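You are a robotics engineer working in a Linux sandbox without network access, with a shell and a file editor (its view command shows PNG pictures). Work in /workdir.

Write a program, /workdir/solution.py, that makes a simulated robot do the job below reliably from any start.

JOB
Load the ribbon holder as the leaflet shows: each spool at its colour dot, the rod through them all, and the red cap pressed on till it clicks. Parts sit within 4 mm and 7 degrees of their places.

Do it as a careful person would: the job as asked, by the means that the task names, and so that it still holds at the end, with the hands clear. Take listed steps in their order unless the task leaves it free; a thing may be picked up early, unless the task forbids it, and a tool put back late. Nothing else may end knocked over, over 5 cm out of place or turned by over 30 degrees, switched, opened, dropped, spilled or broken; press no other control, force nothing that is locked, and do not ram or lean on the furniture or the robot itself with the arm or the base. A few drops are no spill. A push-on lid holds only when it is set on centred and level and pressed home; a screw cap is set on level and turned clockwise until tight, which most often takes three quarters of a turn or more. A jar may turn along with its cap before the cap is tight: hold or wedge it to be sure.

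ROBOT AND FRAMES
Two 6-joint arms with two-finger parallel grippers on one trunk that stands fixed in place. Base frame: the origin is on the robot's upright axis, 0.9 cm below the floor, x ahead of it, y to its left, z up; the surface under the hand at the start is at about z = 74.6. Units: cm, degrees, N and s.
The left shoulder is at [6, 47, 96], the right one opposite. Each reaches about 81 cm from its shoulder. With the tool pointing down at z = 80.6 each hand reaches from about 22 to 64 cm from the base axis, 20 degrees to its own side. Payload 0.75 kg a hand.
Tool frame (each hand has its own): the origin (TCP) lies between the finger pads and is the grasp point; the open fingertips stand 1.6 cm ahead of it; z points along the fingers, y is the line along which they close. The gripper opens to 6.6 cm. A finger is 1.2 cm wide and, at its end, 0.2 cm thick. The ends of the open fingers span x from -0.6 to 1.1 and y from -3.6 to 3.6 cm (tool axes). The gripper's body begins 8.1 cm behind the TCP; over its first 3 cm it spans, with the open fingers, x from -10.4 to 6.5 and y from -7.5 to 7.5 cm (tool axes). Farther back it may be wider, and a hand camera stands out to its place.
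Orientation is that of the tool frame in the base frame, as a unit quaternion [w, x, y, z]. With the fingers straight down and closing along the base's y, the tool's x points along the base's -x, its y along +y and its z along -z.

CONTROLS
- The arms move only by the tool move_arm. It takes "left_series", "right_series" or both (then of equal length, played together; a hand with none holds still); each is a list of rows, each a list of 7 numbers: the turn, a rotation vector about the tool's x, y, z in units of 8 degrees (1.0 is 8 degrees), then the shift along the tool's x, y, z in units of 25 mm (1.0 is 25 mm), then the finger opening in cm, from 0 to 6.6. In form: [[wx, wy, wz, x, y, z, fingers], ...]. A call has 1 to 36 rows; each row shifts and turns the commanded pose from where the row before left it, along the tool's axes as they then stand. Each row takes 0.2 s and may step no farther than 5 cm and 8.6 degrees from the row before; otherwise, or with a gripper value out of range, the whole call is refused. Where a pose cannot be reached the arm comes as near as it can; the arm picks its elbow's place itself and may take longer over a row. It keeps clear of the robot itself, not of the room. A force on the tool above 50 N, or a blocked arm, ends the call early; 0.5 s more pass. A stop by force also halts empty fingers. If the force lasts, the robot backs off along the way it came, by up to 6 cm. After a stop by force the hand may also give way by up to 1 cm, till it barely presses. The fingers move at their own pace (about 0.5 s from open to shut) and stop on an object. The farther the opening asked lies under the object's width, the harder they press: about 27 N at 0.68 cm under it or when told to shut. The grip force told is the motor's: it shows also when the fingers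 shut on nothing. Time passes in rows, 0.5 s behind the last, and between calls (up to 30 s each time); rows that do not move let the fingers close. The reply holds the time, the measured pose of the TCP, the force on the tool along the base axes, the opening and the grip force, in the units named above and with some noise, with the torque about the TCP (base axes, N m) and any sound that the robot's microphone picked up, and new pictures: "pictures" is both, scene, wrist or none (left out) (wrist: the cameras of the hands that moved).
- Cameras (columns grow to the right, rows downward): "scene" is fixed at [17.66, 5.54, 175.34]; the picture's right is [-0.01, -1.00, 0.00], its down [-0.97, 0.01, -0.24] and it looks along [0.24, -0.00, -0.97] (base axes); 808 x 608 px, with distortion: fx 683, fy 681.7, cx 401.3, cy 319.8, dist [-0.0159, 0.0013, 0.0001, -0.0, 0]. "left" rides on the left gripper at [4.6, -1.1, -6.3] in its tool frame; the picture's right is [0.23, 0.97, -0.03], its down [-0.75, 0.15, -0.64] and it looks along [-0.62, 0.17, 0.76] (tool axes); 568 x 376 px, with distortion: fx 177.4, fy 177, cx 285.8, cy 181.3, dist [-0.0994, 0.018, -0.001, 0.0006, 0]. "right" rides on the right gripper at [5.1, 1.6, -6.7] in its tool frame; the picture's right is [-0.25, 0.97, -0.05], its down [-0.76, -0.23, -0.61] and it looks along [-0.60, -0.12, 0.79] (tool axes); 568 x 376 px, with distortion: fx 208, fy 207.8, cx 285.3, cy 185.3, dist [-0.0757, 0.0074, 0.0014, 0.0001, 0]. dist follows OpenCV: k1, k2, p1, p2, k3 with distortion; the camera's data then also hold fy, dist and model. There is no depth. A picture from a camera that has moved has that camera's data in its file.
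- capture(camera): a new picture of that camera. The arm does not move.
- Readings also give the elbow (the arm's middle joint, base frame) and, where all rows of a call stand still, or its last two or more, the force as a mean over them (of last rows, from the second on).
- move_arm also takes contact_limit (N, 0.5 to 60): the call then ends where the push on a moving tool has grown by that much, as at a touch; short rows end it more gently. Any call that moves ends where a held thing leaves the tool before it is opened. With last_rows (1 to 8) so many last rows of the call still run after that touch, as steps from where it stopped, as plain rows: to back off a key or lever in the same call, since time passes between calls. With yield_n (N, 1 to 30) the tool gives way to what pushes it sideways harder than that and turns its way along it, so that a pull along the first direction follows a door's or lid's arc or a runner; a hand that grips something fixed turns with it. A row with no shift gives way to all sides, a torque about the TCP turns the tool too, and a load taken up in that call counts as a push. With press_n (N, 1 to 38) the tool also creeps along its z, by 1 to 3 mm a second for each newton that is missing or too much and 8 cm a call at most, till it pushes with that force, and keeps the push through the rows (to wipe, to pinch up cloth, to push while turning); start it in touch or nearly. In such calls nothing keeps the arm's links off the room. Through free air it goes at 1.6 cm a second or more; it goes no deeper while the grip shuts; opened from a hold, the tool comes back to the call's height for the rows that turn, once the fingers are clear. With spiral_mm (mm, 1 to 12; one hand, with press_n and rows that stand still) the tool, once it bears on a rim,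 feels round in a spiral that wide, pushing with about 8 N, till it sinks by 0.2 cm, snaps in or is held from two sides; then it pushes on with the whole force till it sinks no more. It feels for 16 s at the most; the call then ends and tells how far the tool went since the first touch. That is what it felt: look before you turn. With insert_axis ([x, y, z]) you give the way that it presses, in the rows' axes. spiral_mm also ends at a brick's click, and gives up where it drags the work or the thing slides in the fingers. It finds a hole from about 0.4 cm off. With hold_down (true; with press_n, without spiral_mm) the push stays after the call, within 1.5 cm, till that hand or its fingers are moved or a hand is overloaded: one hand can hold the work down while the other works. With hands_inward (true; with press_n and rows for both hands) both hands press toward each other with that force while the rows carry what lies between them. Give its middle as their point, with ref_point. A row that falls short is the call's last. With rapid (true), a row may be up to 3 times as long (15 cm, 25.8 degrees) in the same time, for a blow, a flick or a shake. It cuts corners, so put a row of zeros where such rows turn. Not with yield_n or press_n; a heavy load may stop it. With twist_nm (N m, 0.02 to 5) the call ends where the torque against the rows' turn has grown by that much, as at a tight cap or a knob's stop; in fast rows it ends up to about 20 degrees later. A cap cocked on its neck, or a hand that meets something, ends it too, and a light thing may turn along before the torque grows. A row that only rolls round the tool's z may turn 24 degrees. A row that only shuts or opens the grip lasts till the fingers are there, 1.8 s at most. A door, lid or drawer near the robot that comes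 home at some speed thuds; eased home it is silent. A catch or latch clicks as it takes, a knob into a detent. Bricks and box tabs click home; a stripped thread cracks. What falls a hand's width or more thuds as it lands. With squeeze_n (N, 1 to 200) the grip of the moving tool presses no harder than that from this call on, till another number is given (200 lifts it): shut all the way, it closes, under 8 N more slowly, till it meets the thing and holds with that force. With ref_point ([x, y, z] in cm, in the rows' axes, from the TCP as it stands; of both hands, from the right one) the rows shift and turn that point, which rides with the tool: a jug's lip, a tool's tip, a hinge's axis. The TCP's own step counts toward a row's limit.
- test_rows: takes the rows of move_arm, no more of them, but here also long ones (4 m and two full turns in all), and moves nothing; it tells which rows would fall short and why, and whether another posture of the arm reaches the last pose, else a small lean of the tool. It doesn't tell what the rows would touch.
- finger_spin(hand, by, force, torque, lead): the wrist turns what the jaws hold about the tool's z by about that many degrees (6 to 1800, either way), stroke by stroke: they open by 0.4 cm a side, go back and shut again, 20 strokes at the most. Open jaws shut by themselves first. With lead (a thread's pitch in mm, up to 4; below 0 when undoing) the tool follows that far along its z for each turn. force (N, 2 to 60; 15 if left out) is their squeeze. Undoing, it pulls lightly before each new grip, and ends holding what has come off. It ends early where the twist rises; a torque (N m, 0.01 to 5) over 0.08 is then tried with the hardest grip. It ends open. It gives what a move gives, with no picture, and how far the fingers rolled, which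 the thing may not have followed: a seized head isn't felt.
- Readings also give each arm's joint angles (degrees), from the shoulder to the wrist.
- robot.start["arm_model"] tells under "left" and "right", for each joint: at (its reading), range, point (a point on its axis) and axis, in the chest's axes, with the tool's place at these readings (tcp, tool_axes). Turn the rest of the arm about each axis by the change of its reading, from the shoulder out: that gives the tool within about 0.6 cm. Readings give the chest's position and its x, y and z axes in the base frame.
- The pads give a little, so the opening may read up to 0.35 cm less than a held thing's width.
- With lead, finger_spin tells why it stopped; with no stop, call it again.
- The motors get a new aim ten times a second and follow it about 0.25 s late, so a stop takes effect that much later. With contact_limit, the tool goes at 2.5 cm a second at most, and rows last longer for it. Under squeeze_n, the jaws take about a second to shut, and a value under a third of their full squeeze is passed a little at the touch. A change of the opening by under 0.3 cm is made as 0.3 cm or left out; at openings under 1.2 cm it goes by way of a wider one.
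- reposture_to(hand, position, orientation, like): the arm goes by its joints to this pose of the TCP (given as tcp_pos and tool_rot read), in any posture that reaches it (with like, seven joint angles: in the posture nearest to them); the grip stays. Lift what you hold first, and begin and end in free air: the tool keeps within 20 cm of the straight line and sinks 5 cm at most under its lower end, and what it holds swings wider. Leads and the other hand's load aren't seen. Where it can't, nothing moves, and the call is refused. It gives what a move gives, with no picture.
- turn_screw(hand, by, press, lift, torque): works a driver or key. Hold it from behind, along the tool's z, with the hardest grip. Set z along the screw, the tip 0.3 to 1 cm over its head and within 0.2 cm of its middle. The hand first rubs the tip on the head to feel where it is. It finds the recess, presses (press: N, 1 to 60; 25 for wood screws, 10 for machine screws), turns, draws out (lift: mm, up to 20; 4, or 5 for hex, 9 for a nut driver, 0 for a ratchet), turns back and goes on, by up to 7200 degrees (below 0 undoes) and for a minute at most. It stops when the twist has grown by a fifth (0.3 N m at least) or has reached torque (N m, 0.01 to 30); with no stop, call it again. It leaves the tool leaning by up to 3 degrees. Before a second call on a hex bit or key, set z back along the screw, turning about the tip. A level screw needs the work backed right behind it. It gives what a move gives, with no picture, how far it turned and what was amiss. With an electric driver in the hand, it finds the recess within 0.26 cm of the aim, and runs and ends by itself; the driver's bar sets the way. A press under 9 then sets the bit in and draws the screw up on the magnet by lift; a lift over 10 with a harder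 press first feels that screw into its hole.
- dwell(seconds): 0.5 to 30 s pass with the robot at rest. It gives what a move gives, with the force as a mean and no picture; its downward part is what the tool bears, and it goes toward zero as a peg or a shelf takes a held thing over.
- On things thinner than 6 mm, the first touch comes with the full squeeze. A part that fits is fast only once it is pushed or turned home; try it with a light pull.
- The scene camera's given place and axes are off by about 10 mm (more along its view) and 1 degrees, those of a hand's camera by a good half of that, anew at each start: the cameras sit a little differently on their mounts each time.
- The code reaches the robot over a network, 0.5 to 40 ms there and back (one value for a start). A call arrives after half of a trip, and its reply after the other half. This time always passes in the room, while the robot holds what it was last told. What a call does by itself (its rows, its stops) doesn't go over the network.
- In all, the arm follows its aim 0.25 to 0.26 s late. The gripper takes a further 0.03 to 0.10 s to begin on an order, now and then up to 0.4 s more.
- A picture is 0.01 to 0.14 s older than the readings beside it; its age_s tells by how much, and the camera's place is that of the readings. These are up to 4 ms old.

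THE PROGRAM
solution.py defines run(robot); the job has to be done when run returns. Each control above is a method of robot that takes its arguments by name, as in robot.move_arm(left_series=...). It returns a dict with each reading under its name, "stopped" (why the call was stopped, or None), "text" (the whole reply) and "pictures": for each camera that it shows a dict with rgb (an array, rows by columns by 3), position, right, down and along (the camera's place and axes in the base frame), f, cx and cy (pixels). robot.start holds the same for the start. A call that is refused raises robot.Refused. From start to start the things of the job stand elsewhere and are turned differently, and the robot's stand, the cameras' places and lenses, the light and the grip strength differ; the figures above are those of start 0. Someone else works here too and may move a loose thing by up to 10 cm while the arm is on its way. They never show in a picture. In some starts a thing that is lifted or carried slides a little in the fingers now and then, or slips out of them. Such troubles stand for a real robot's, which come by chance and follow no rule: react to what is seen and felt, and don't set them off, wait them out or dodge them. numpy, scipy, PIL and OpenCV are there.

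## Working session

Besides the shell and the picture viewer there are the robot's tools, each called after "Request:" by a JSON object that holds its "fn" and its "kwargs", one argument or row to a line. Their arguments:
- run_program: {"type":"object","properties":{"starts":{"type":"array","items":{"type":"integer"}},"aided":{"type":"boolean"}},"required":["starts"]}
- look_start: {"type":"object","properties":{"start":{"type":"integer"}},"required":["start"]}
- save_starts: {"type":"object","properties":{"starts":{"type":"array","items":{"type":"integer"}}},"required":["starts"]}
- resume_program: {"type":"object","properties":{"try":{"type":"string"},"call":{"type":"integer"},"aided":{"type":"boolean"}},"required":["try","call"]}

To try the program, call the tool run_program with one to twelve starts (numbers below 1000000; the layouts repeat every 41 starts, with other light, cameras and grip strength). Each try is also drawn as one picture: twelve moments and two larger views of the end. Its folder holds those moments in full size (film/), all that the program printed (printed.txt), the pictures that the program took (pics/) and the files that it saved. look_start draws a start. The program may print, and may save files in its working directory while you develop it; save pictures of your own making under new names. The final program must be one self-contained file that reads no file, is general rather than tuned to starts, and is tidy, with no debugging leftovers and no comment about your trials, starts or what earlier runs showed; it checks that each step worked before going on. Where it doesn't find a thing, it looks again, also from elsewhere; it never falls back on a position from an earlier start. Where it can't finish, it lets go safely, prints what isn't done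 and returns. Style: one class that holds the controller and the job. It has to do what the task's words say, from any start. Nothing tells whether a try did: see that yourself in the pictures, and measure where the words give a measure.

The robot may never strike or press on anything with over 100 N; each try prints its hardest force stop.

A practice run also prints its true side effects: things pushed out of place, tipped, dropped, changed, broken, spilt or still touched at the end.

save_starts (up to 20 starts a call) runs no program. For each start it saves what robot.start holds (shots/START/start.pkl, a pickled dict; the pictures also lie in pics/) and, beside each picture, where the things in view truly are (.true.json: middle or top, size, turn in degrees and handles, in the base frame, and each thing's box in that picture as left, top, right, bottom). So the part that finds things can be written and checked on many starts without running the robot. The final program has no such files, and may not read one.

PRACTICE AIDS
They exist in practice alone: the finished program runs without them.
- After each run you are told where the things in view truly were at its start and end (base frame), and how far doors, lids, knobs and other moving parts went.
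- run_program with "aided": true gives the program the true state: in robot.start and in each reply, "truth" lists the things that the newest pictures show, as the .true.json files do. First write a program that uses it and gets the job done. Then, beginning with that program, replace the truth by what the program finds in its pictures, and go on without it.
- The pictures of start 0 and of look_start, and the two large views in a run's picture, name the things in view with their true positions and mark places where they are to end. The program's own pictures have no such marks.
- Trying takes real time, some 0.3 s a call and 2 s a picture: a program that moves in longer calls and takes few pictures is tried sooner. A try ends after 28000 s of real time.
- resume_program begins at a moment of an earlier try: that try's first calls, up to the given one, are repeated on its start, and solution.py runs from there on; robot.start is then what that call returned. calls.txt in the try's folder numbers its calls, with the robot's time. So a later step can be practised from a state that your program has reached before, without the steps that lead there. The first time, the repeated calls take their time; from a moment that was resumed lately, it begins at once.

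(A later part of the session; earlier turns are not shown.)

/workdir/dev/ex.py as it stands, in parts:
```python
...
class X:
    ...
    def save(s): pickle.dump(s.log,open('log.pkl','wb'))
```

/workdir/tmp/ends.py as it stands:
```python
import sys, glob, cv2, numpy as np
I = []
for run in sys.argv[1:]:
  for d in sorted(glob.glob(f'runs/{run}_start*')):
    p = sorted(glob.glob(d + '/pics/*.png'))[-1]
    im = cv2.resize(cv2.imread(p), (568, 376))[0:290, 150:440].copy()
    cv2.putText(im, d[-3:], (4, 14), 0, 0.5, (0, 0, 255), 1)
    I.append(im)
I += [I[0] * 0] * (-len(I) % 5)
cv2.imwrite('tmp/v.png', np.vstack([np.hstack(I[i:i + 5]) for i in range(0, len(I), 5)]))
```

View /workdir/tmp/v.png

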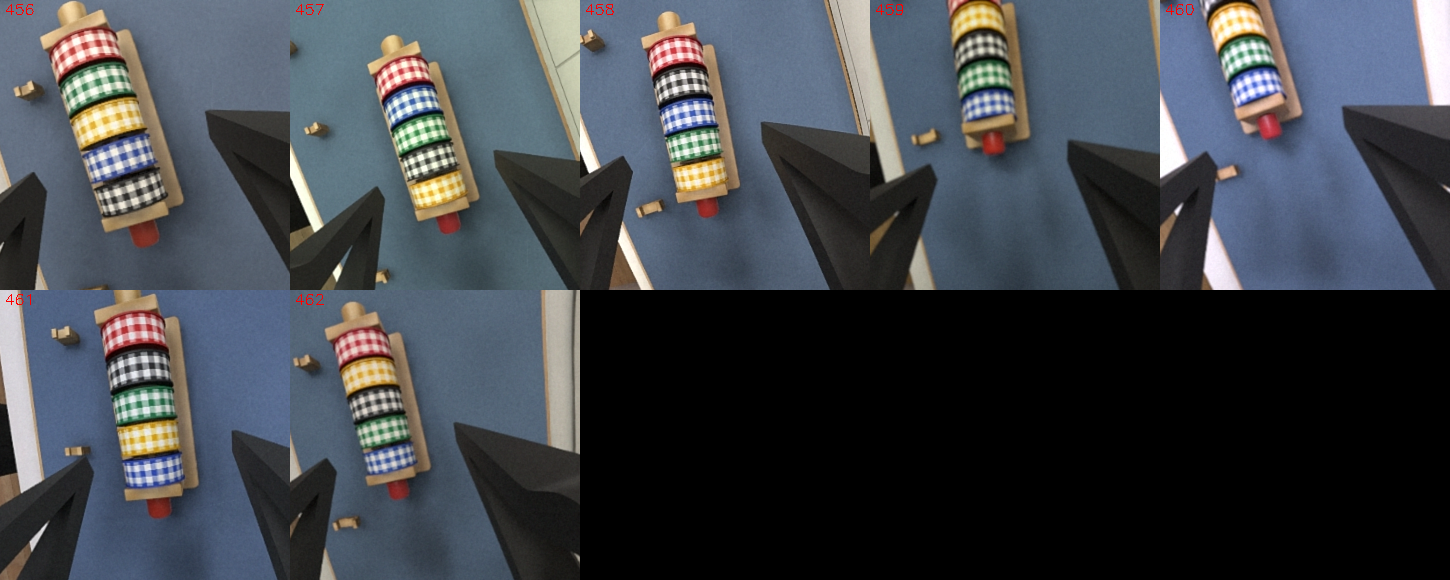

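Request:
{"fn": "run_program", "kwargs": {
  "starts": [463,464,465,466,467,468,469]
}}

```text
start 463: the program ran to its end; ended at 824 s after 357 calls; force stops 0; side effects: none; picture: runs/049_start463/film.png
truly, at the start (base frame, cm): ribbon holder middle [37.8, 9.6, 76.2], turned 93.0 degrees; red ribbon spool middle [49.1, -7.7, 74.2], turned -160.0 degrees; yellow ribbon spool middle [42.0, 22.8, 74.2], turned 97.0 degrees; blue ribbon spool middle [43.3, 41.2, 74.2], turned -46.0 degrees; green ribbon spool middle [42.8, -13.6, 74.2], turned 106.0 degrees; black ribbon spool middle [31.0, -13.4, 74.2], turned -4.0 degrees; ribbon rod middle [29.3, 22.9, 75.3], turned -176.0 degrees; rod end cap middle [30.7, -3.1, 74.8], turned 4.0 degrees; blue project board middle [40.8, 6.2, 73.9], turned -86.0 degrees; leaflet middle [66.6, 8.1, 85.8], turned -86.0 degrees
truly, at the end (base frame, cm): ribbon holder middle [39.1, 5.1, 76.2], turned -91.0 degrees; red ribbon spool middle [39.1, 10.2, 77.1], turned -1.0 degrees; yellow ribbon spool middle [39.1, 7.7, 77.1], turned -1.0 degrees; blue ribbon spool middle [39.1, 5.1, 77.1], turned 179.0 degrees; green ribbon spool middle [39.0, 2.6, 77.1], turned -1.0 degrees; black ribbon spool middle [39.0, 0.0, 77.1], turned 179.0 degrees; ribbon rod middle [39.1, 5.4, 77.1], turned -1.0 degrees; rod end cap middle [39.0, -3.2, 77.1], turned 179.0 degrees
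The holder is loaded.

start 464: the program ran to its end; ended at 780 s after 343 calls; force stops 0; side effects: none; picture: runs/049_start464/film.png
truly, at the start (base frame, cm): ribbon holder middle [46.8, -1.4, 83.4], turned -84.0 degrees; red ribbon spool middle [41.9, -26.3, 81.5], turned 17.0 degrees; black ribbon spool middle [52.0, 26.5, 81.5], turned 141.0 degrees; green ribbon spool middle [55.7, 7.4, 81.5], turned 151.0 degrees; yellow ribbon spool middle [51.4, -30.9, 81.5], turned 74.0 degrees; blue ribbon spool middle [58.1, -8.5, 81.5], turned 30.0 degrees; ribbon rod middle [34.6, 16.7, 82.5], turned -179.0 degrees; rod end cap middle [34.7, -7.9, 82.1], turned 1.0 degrees; blue project board middle [45.0, 0.4, 81.2], turned -89.0 degrees; leaflet middle [72.1, 2.6, 93.2], turned -87.0 degrees
truly, at the end (base frame, cm): ribbon holder middle [47.4, -1.4, 83.4], turned -86.0 degrees; red ribbon spool middle [47.1, 3.4, 84.4], turned 4.0 degrees; black ribbon spool middle [47.2, 1.1, 84.4], turned 4.0 degrees; green ribbon spool middle [47.4, -1.4, 84.4], turned 4.0 degrees; yellow ribbon spool middle [47.6, -3.7, 84.3], turned 4.0 degrees; ribbon rod middle [47.4, -1.1, 84.4], turned 4.0 degrees
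Trouble: the red spool is not where it was.
The holder is loaded.

start 465: the program ran to its end; ended at 839 s after 380 calls; force stops 0; side effects: none; picture: runs/049_start465/film.png
truly, at the start (base frame, cm): ribbon holder middle [48.9, -10.4, 80.5], turned -97.0 degrees; red ribbon spool middle [61.6, 11.6, 78.5], turned -2.0 degrees; black ribbon spool middle [56.4, 21.3, 78.5], turned 0.0 degrees; blue ribbon spool middle [59.8, -40.0, 78.5], turned -1.0 degrees; green ribbon spool middle [50.5, -28.8, 78.5], turned -90.0 degrees; yellow ribbon spool middle [62.9, -31.7, 78.5], turned 125.0 degrees; ribbon rod middle [38.4, 10.1, 79.6], turned -177.0 degrees; rod end cap middle [39.2, -15.5, 79.1], turned 3.0 degrees; blue project board middle [49.8, -6.6, 78.2], turned -87.0 degrees
truly, at the end (base frame, cm): ribbon holder middle [46.0, -2.6, 80.5], turned -90.0 degrees; red ribbon spool middle [46.0, 2.3, 81.5], turned 180.0 degrees; black ribbon spool middle [46.0, -0.1, 81.5], turned 180.0 degrees; blue ribbon spool middle [46.0, -2.7, 81.5], turned 180.0 degrees; green ribbon spool middle [46.0, -5.2, 81.5], turned 180.0 degrees; yellow ribbon spool middle [46.0, -7.7, 81.5], turned 0.0 degrees; ribbon rod middle [46.0, -2.4, 81.5], turned 0.0 degrees; rod end cap middle [46.0, -10.9, 81.5], turned 180.0 degrees
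Trouble: the blue spool is not where it was.
The holder is loaded.

start 466: the program ran to its end; ended at 965 s after 429 calls; force stops 0; side effects: none; picture: runs/049_start466/film.png
truly, at the start (base frame, cm): ribbon holder middle [36.1, -17.1, 75.6], turned -121.0 degrees; red ribbon spool middle [21.1, -38.6, 73.6], turned -74.0 degrees; yellow ribbon spool middle [40.3, -48.7, 73.6], turned 135.0 degrees; green ribbon spool middle [48.5, -24.6, 73.6], turned 111.0 degrees; black ribbon spool middle [49.5, 10.4, 73.6], turned 72.0 degrees; blue ribbon spool middle [49.2, -6.9, 73.6], turned 27.0 degrees; ribbon rod middle [28.3, 3.2, 74.7], turned 175.0 degrees; rod end cap middle [25.4, -22.0, 74.2], turned -6.0 degrees; blue project board middle [36.9, -14.8, 73.3], turned -95.0 degrees; leaflet middle [64.2, -17.3, 85.2], turned -95.0 degrees
truly, at the end (base frame, cm): ribbon holder middle [35.8, -7.0, 75.6], turned -91.0 degrees; red ribbon spool middle [35.9, -2.0, 76.5], turned 179.0 degrees; yellow ribbon spool middle [35.9, -4.6, 76.5], turned 179.0 degrees; green ribbon spool middle [35.8, -7.0, 76.5], turned -1.0 degrees; black ribbon spool middle [35.8, -9.5, 76.5], turned 179.0 degrees; blue ribbon spool middle [35.7, -11.9, 76.5], turned 179.0 degrees; ribbon rod middle [35.8, -6.7, 76.5], turned -1.0 degrees; rod end cap middle [35.7, -15.2, 76.5], turned -1.0 degrees; blue project board middle [36.8, -14.8, 73.3], turned -95.0 degrees
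Trouble: the views of the holder disagree.
The holder is loaded.

start 467: the program ran to its end; ended at 810 s after 361 calls; force stops 0; side effects: none; picture: runs/049_start467/film.png
truly, at the start (base frame, cm): ribbon holder middle [46.2, -5.5, 78.0], turned -178.0 degrees; red ribbon spool middle [37.1, -22.1, 76.0], turned 177.0 degrees; black ribbon spool middle [51.6, -16.5, 76.0], turned -29.0 degrees; green ribbon spool middle [52.9, 11.6, 76.0], turned 149.0 degrees; yellow ribbon spool middle [49.2, 28.3, 76.0], turned 168.0 degrees; blue ribbon spool middle [49.8, -36.9, 76.0], turned -65.0 degrees; ribbon rod middle [31.2, 11.3, 77.1], turned -178.0 degrees; rod end cap middle [31.5, -13.7, 76.6], turned 2.0 degrees; blue project board middle [42.0, -5.2, 75.8], turned -88.0 degrees
truly, at the end (base frame, cm): ribbon holder middle [43.6, -2.7, 78.0], turned -93.0 degrees; red ribbon spool middle [43.9, 2.2, 79.0], turned 177.0 degrees; black ribbon spool middle [43.7, -0.3, 79.0], turned 177.0 degrees; green ribbon spool middle [43.6, -2.6, 79.0], turned -3.0 degrees; yellow ribbon spool middle [43.5, -5.1, 79.0], turned -3.0 degrees; blue ribbon spool middle [43.4, -7.6, 79.0], turned 177.0 degrees; ribbon rod middle [43.6, -2.4, 79.0], turned -3.0 degrees; rod end cap middle [43.3, -10.7, 79.0], turned 177.0 degrees
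The holder is loaded.

start 468: the program ran to its end; ended at 966 s after 407 calls; force stops 0; side effects: none; picture: runs/049_start468/film.png
truly, at the start (base frame, cm): ribbon holder middle [44.8, -3.1, 75.1], turned -41.0 degrees; red ribbon spool middle [65.0, -16.5, 73.1], turned 28.0 degrees; green ribbon spool middle [53.1, -23.0, 73.1], turned -133.0 degrees; blue ribbon spool middle [31.8, 29.0, 73.1], turned -68.0 degrees; yellow ribbon spool middle [47.2, 36.6, 72.6], turned -36.0 degrees; black ribbon spool middle [63.8, -29.8, 73.1], turned -142.0 degrees; ribbon rod middle [29.3, 2.5, 74.2], turned 43.0 degrees; rod end cap middle [45.6, -15.7, 73.7], turned 43.0 degrees; leaflet middle [67.7, 18.2, 84.8], turned -45.0 degrees; blue project board middle [48.0, -2.6, 72.9], turned -47.0 degrees
truly, at the end (base frame, cm): ribbon holder middle [37.6, 10.5, 75.1], turned -91.0 degrees; red ribbon spool middle [37.7, 15.3, 76.1], turned -1.0 degrees; green ribbon spool middle [37.6, 12.9, 76.1], turned -1.0 degrees; blue ribbon spool middle [37.6, 10.4, 76.1], turned 179.0 degrees; yellow ribbon spool middle [37.6, 8.1, 76.1], turned 179.0 degrees; black ribbon spool middle [37.6, 5.7, 76.1], turned -1.0 degrees; ribbon rod middle [37.6, 10.8, 76.1], turned -1.0 degrees; rod end cap middle [37.6, 2.7, 76.1], turned -1.0 degrees
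Trouble: the views of the holder disagree.
The holder is loaded.

start 469: the program ran to its end; ended at 773 s after 359 calls; force stops 0; side effects: none; picture: runs/049_start469/film.png
truly, at the start (base frame, cm): ribbon holder middle [46.3, -8.6, 82.8], turned -165.0 degrees; red ribbon spool middle [55.1, 20.7, 81.0], turned 92.0 degrees; black ribbon spool middle [64.4, -15.5, 81.0], turned -36.0 degrees; yellow ribbon spool middle [61.7, 7.3, 81.0], turned 4.0 degrees; blue ribbon spool middle [43.9, -22.4, 81.0], turned 14.0 degrees; green ribbon spool middle [62.7, -40.7, 81.0], turned 135.0 degrees; ribbon rod middle [40.1, 7.9, 81.9], turned 6.0 degrees; rod end cap middle [42.4, -17.6, 81.5], turned 6.0 degrees; blue project board middle [51.7, -8.2, 80.6], turned -84.0 degrees
truly, at the end (base frame, cm): ribbon holder middle [46.8, -1.1, 82.8], turned -92.0 degrees; red ribbon spool middle [46.9, 3.9, 83.7], turned 178.0 degrees; black ribbon spool middle [46.9, 1.4, 83.7], turned 178.0 degrees; yellow ribbon spool middle [46.8, -1.1, 83.7], turned 178.0 degrees; blue ribbon spool middle [46.7, -3.6, 83.7], turned -2.0 degrees; green ribbon spool middle [46.6, -6.2, 83.7], turned -2.0 degrees; ribbon rod middle [46.8, -0.8, 83.7], turned -2.0 degrees; rod end cap middle [46.5, -9.4, 83.7], turned -2.0 degrees
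The holder is loaded.
```

```bash
cd /workdir && rm -f tmp/v.png; python3 tmp/ends.py 049; cmp solution.py tmp/final_047.py && echo same; cat dev/p7_calib.py
```

```text
same
    # ------------------------------------------------------------ calibration

    def find_camera(self, hand):
        """Finds where a hand's camera sits from where it sees the fingertips, and a gaze between them and the picture's top."""
        arm, picture = self.arms[hand], self.picture(hand)
        view = make_view(picture, inverse(self.reading(hand)) @ camera_pose(picture), self.casts[hand])
        fingers = shape([finger_shape(self.width(hand)).edges])
        start, _ = search(view, fingers, np.eye(4), grid((1.9, 1.3, 1.9), 0.16))
        found = fit([view], fingers, np.eye(4), np.repeat([0.2, 1], 3), reaches=(5, 3, 2), start=start)
        if arm.mount is None or found.share > 0.85:
            arm.mount = view.pose = inverse(found.pose) @ view.pose
            rays = np.array([turn(pitch * Y)[:3, 2] for pitch in range(6, -60, -1)]) - 0.1 * arm.mount[1, 3] * Y
            arm.gaze = rays[in_sight(view, arm.mount[:3, 3] + 20 * rays[:30]).argmax() + 26]

    def rough_holder(self, view, guess):
        """Notes in a view where it shows the holder, whose size is not known yet.  Tells whether it does."""
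        start, _ = search(view, self.shapes[HOLDER], guess, grid((3, 3, 1.8), 0.3))
        found = fit([view], self.shapes[HOLDER], guess, np.array([3, 3, 5, 2, 2, 3, 0.04]), (), (12, 8, 8, 5, 5, 3, 2), start)
        view.stretch = length(found.pose[:3, 0])
        view.holder = found.pose @ np.diag([1 / view.stretch, 1, 1, 1])
        return found.share > 0.7 and found.count > 120

    def first_sight(self):
        """Finds the holder, and with it the table's height, from well above the table."""
        for (x, y), hand in product(((38, 24), (38, 12), (34, 34), (28, 20)), ('right', 'left')):
            self.travel(hand, tool((x, y * SIDE[hand], 101), 100 * SIDE[hand], -38))
            view = self.look(hand)
            if any(self.rough_holder(view, guess) for guess in spot_holder(view, self.shapes[HOLDER], np.arange(64, 87, 1.5))):
                self.poses[HOLDER] = shift(view.holder[:3, 3]) @ turn(bearing(view.holder[:3, 0]) * Z)
                return view
        raise RuntimeError('the holder is nowhere to be seen')

    def adjust(self, views):
        """Finds the joints' offsets, the holder's pose and its size that best explain these views of it.

        A view that disagrees with the others counts for little.  Gives the size, as a factor on the shape's.
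        """
        guess = self.poses[HOLDER]
        seen = [(view.hand, joints_of_pose(view.hand, view.reading), inverse(view.holder) @ view.pose) for view in views]

        def unpack(values):
            return dict(zip(SIDE, values[:12].reshape(2, 6))), stepped(guess, np.r_[0, 0, values[12:16]]), 1 + values[16] / 50

        def misses(values):
            offsets, holder, size = unpack(values)
            errors = []
            for hand, joints, camera in seen:
                camera = holder @ shift((size - 1) * camera[:3, 3]) @ camera
                error = step_between(camera, pose_of_joints(hand, joints + offsets[hand]) @ self.arms[hand].mount)
                error /= np.repeat([0.4, 0.15], 3)
                errors.append(error / (1 + (length(error) / 5) ** 2) ** 0.25)
            return np.concatenate([*errors, values[:12] / np.tile([1, 1, 1, 2, 2, 2], 2), values[12:16] / 10, values[16:] / 2])

        offsets, self.poses[HOLDER], size = unpack(least_squares(misses, np.zeros(17), ftol=1e-4, max_nfev=20).x)
        for hand, arm in self.arms.items():
            arm.aim = pose_of_joints(hand, joints_of_pose(hand, arm.aim) + offsets[hand] - arm.offset)
            arm.offset = offsets[hand]
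        for view in views:
            change = self.corrected(view.hand, view.reading) @ self.arms[view.hand].mount @ inverse(view.pose)
            view.pose, view.holder, view.blinds = change @ view.pose, change @ view.holder, placed(SimpleNamespace(solids=view.blinds), change)
        return size

    def set_board(self, pose):
        self.board, self.leaflet = pose, placed(LEAFLET, pose)

    def find_board(self, views):
        """The board's pose: x along it to the robot's right, y toward the leaflet."""
        holder = self.poses[HOLDER]
        plans = np.array([plan_view(view, holder[2, 3]) for view in views])
        blue = (plans == BOARD).sum(0) > 0.5 * (plans == WHITE).sum(0)
        patch = patches(cleaned(blue, 2, 1.5), plans[0])[0]
        self.set_board(shift(patch.place + holder[2, 3] * Z) @ turn((patch.heading % 180 - 180) * Z))

    def read_dots(self, views):
        """The dots' colours from the knob's end, and the half turn, if any, that puts them on the holder's -y."""
        spots = np.array([dot_place(slot) for slot in range(5)])[:, None] + grid((0.2, 0.2, 0), 0.2)
        choices = []
        for half_turn in (np.eye(4), turn(180 * Z)):
            votes = np.zeros((len(HUES), 5))
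            for view in views:
                points = carry(view.holder @ half_turn, spots * self.scale)
                seen = in_sight(view, points + 0.1 * Z, placed(self.shapes[HOLDER], view.holder))
                votes += [(likeness(view, paint, project(view, points)) * seen).sum(1) for paint in range(len(HUES))]
            votes = np.log(votes / votes.sum(0) + 1e-6)
            choices += [(votes[order, range(5)].sum(), order, half_turn) for order in permutations(COLOURS)]
        return max(choices, key=lambda choice: choice[0])[1:]

    def set_scale(self, scale):
        self.scale = scale
        forms = {HOLDER: holder_shape(self.order), ROD: ROD_SHAPE, CAP: CAP_SHAPE, **{c: spool_shape(c) for c in COLOURS}}
        self.shapes = {name: scaled(form, scale) for name, form in forms.items()}

    def circle_holder(self):
        """Views of the holder from many sides, by both hands, that agree on where it stands."""
        self.park(*SIDE)
        overview = self.overview()
        views = [self.first_sight()]
        self.find_board([overview, *views])
        stations = [(27, 90, -35, 0), (21, 130, -45, 0), (19, 90, -50, 0), (20, 80, -20, 12), (21, 30, -25, 0), (23, -20, 5, 0), (24, -60, 20, 0)]
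        for hand, (reach, heading, lean, roll) in [*product(('right', 'left'), stations), ('right', (22, 90, -35, 0))]:
            view = self.look_at(hand, self.middle(HOLDER) + 2 * Z, reach, heading * SIDE[hand], lean, roll * SIDE[hand])
            if view and self.rough_holder(view, self.poses[HOLDER]):
                views.append(view)
                self.adjust(views)
        places = np.array([view.holder[:2, 3] for view in views])
        agree = length(places - np.median(places, 0)) < 0.8
        views = list(compress(views, agree))
        if any(sum(view.hand == hand for view in views) < 5 for hand in SIDE) or views[-1].hand != 'right':
            raise RuntimeError('the views of the holder disagree')
        self.find_board([overview, *views])
        return views

    def find_parts(self, views):
        """Notes where the loose parts lie.  Those that lie on their rests tell the board's place better than its edges do."""
        for name in (ROD, CAP, *COLOURS):
            found = any(self.see(view, name) for view in views)
            if name == ROD or not found:  # views of the holder may miss an end of the rod
                found = self.attempt(self.find, name)
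            if found and name in RESTING:
                miss = (self.middle(name) - carry(self.board, RESTING[name] * self.scale)) * [1, 1, 0]
                if length(miss) < 4.5:
                    self.set_board(shift(miss) @ self.board)

    def survey(self):
        """Calibrates both arms on the holder, reads its dots and finds the other parts."""
        for hand in SIDE:
            self.find_camera(hand)
        self.set_scale(np.ones(3))
        views = self.circle_holder()
        self.set_scale(np.array([np.median([view.stretch for view in views]), 1, 1]))
        self.order, half_turn = self.read_dots(views)
        self.set_scale(self.scale)
        self.poses[HOLDER] = self.poses[HOLDER] @ half_turn
        for view in views:
            view.holder = fit([view], self.shapes[HOLDER], view.holder @ half_turn, np.repeat([3, 2], 3), reaches=(3, 2)).pose
        self.set_scale(self.scale * self.adjust(views))
        self.find_parts(views[::-2])
```

View /workdir/tmp/v.png

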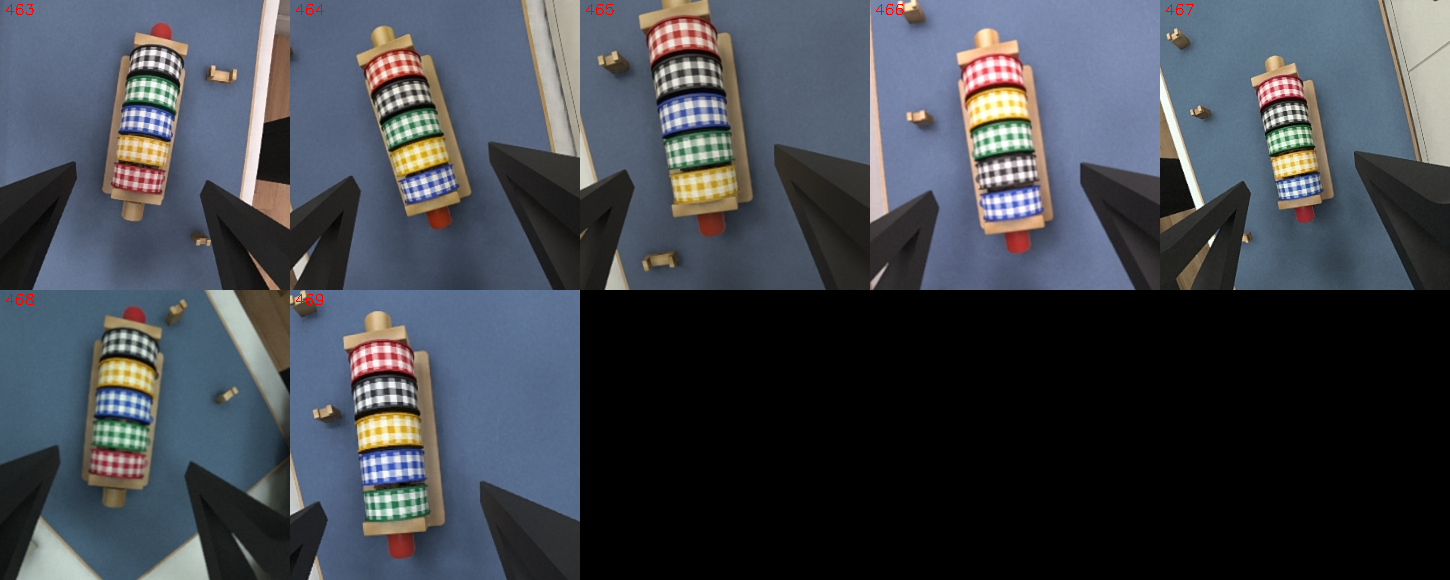

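```bash
cd /workdir && for d in runs/048_* runs/049_*; do echo $d $(grep -ci click $d/calls.txt) $(grep -ci thud $d/calls.txt); done; head -5 runs/048_start462/calls.txt; grep -n -i "left the tool" runs/048_start462/calls.txt; ls runs/049_start466/pics | grep -v json | head -50 | tr '\n' ' '; echo; ls runs/049_start468/pics | grep scene | grep -v json | tr '\n' ' '; grep -n "clicked" solution.py
```

```text
runs/048_start456 0 0
runs/048_start457 0 0
runs/048_start458 0 0
runs/048_start459 0 0
runs/048_start460 0 0
runs/048_start461 0 0
runs/048_start462 0 0
runs/049_start463 0 0
runs/049_start464 0 0
runs/049_start465 0 0
runs/049_start466 0 0
runs/049_start467 0 0
runs/049_start468 0 0
runs/049_start469 0 0
1 0.8 s move_arm
2 1.9 s move_arm
3 7.5 s move_arm
4 7.5 s capture
5 10.5 s move_arm
000_left.png 000_right.png 000_scene.png 001_left.png 002_right.png 005_scene.png 007_right.png 010_right.png 012_right.png 015_right.png 017_right.png 020_right.png 023_right.png 025_right.png 030_left.png 035_left.png 040_left.png 042_left.png 045_left.png 048_left.png 050_left.png 054_right.png 055_left.png 056_right.png 059_scene.png 061_right.png 064_right.png 067_right.png 070_right.png 072_right.png 075_right.png 077_right.png 080_right.png 084_left.png 088_left.png 092_left.png 095_left.png 097_left.png 099_left.png 102_left.png 106_right.png 108_scene.png 110_left.png 114_right.png 118_right.png 122_right.png 136_right.png 138_right.png 140_right.png 144_right.png 
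000_scene.png 005_scene.png 063_scene.png 115_scene.png 628:        self.clicked = False
663:        self.clicked |= any(sound in str(self.reply.get('heard')) for sound in ('snap', 'click'))
1407:        """Pushes the cap on, harder step by step, while the left hand keeps the knob in place.  Tells whether it has clicked."""
1412:            if self.clicked or self.ahead('right') - along > (5 if entered else 2.5):
1417:        return self.clicked
1421:        self.clicked = self.clicked and self.at_home(CAP)
```

```bash
cd /workdir && python3 - <<'E'
import glob
from PIL import Image, ImageDraw
rows=[]
for r in ('049_start466','049_start468'):
    fs=[f for f in sorted(glob.glob(f'runs/{r}/pics/*scene*')) if not f.endswith('json')][:3]
    print(fs); rows.append(fs)
W,H=540,406
im=Image.new('RGB',(W*3,H*2))
for j,fs in enumerate(rows):
    for i,f in enumerate(fs):
        t=Image.open(f).convert('RGB').resize((W,H)); ImageDraw.Draw(t).text((4,4),f,fill='red'); im.paste(t,(i*W,j*H))
im.save('tmp/disagree.png')
E
```

```text
['runs/049_start466/pics/000_scene.png', 'runs/049_start466/pics/005_scene.png', 'runs/049_start466/pics/059_scene.png']
['runs/049_start468/pics/000_scene.png', 'runs/049_start468/pics/005_scene.png', 'runs/049_start468/pics/063_scene.png']
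```

View /workdir/tmp/disagree.png

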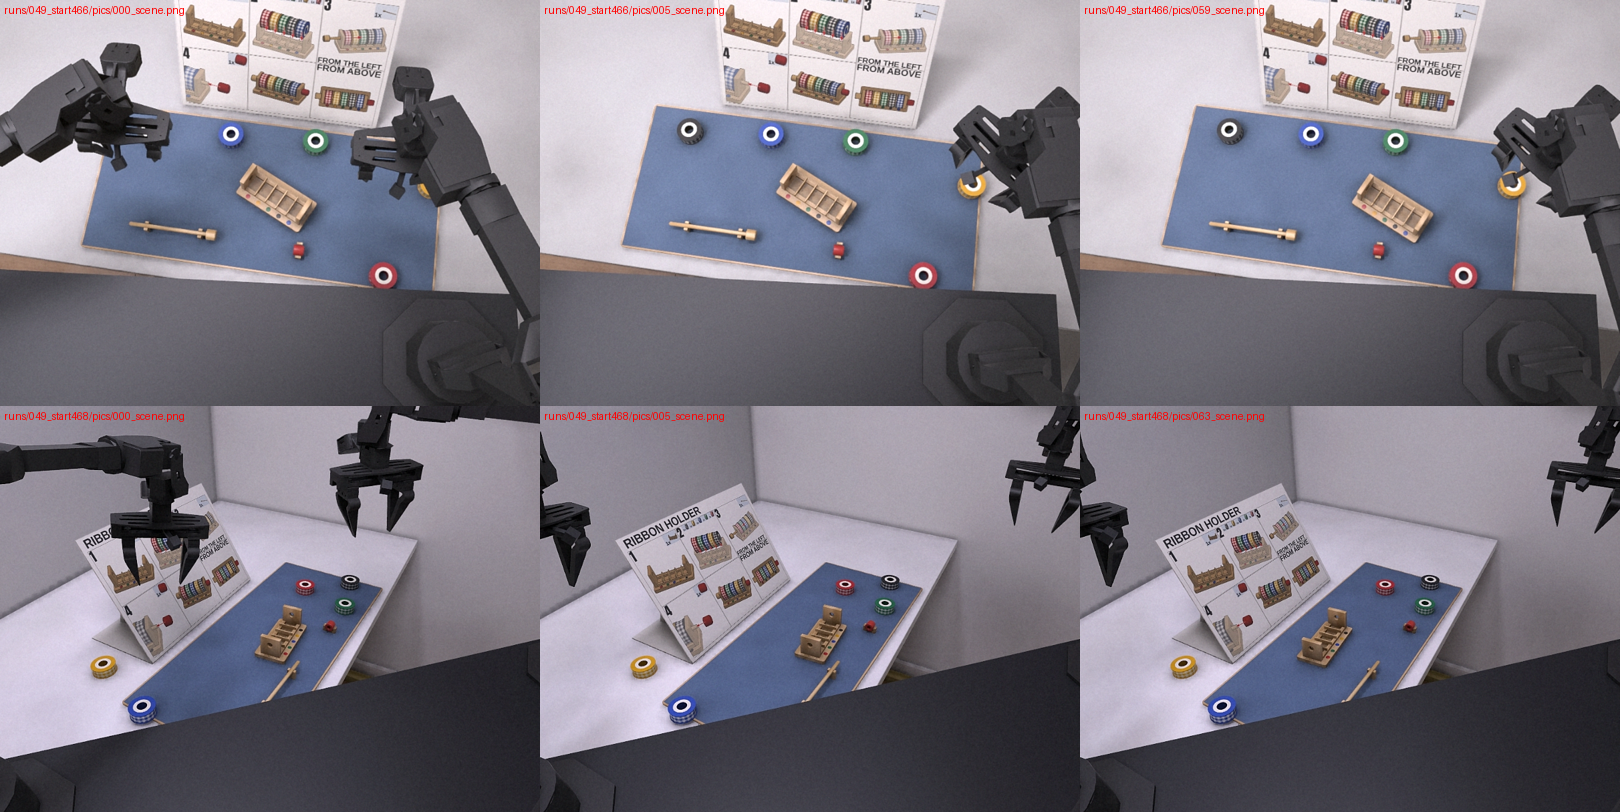

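```bash
cd /workdir && python3 - <<'E'
import glob
from PIL import Image, ImageDraw
fs=[f for f in sorted(glob.glob('runs/048_start462/pics/*right*')) if not f.endswith('json')]
fs=fs[11:59]
W,H=228,151
im=Image.new('RGB',(W*8,H*6))
for k,f in enumerate(fs):
    t=Image.open(f).convert('RGB').resize((W,H)); ImageDraw.Draw(t).text((4,4),f.split('/')[-1][:3],fill='red'); im.paste(t,(k%8*W,k//8*H))
im.save('tmp/slip462.png')
E
grep -nE "^import|^from|^class |open\(|pickle|truth|sleep|TEMP|TODO|trial|debug" solution.py; sed -n 1,22p solution.py; cmp solution.py tmp/final_047.py && echo same
```

```text
6:from itertools import compress, permutations, product
7:from types import SimpleNamespace
9:import cv2
10:import numpy as np
11:from scipy import ndimage
12:from scipy.optimize import least_squares
13:from scipy.spatial import ConvexHull
14:from scipy.spatial.transform import Rotation
607:ATTEMPTS = 12
612:class RibbonJob:
1503:        for _ in range(ATTEMPTS):
"""Loads the ribbon holder: five spools at their dots, the rod through them, the cap on the rod.

Lengths are in cm and angles in degrees.  A pose is a 4 x 4 matrix in the base frame.  Every part has its
axis along its own x, which runs from the knob's end to the cap's end in the finished holder.
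"""
from itertools import compress, permutations, product
from types import SimpleNamespace

import cv2
import numpy as np
from scipy import ndimage
from scipy.optimize import least_squares
from scipy.spatial import ConvexHull
from scipy.spatial.transform import Rotation

# ---------------------------------------------------------------- poses

X, Y, Z = np.eye(3)
inverse = np.linalg.inv


def length(vectors):
same
```

View /workdir/tmp/slip462.png

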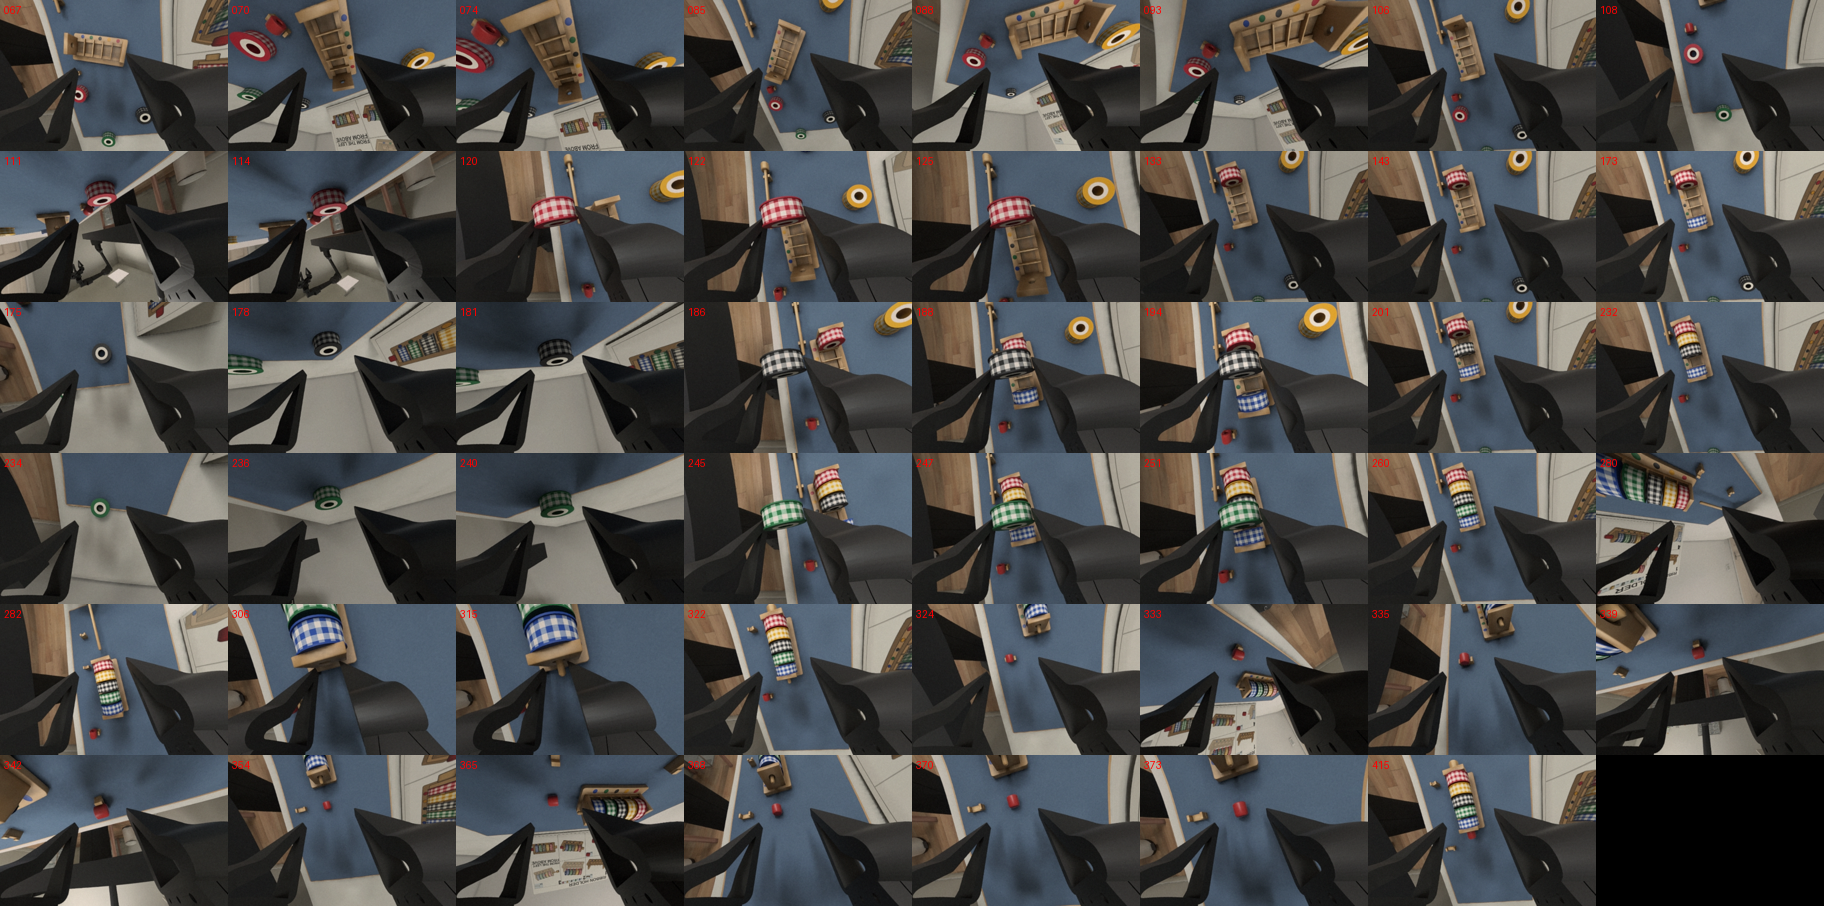

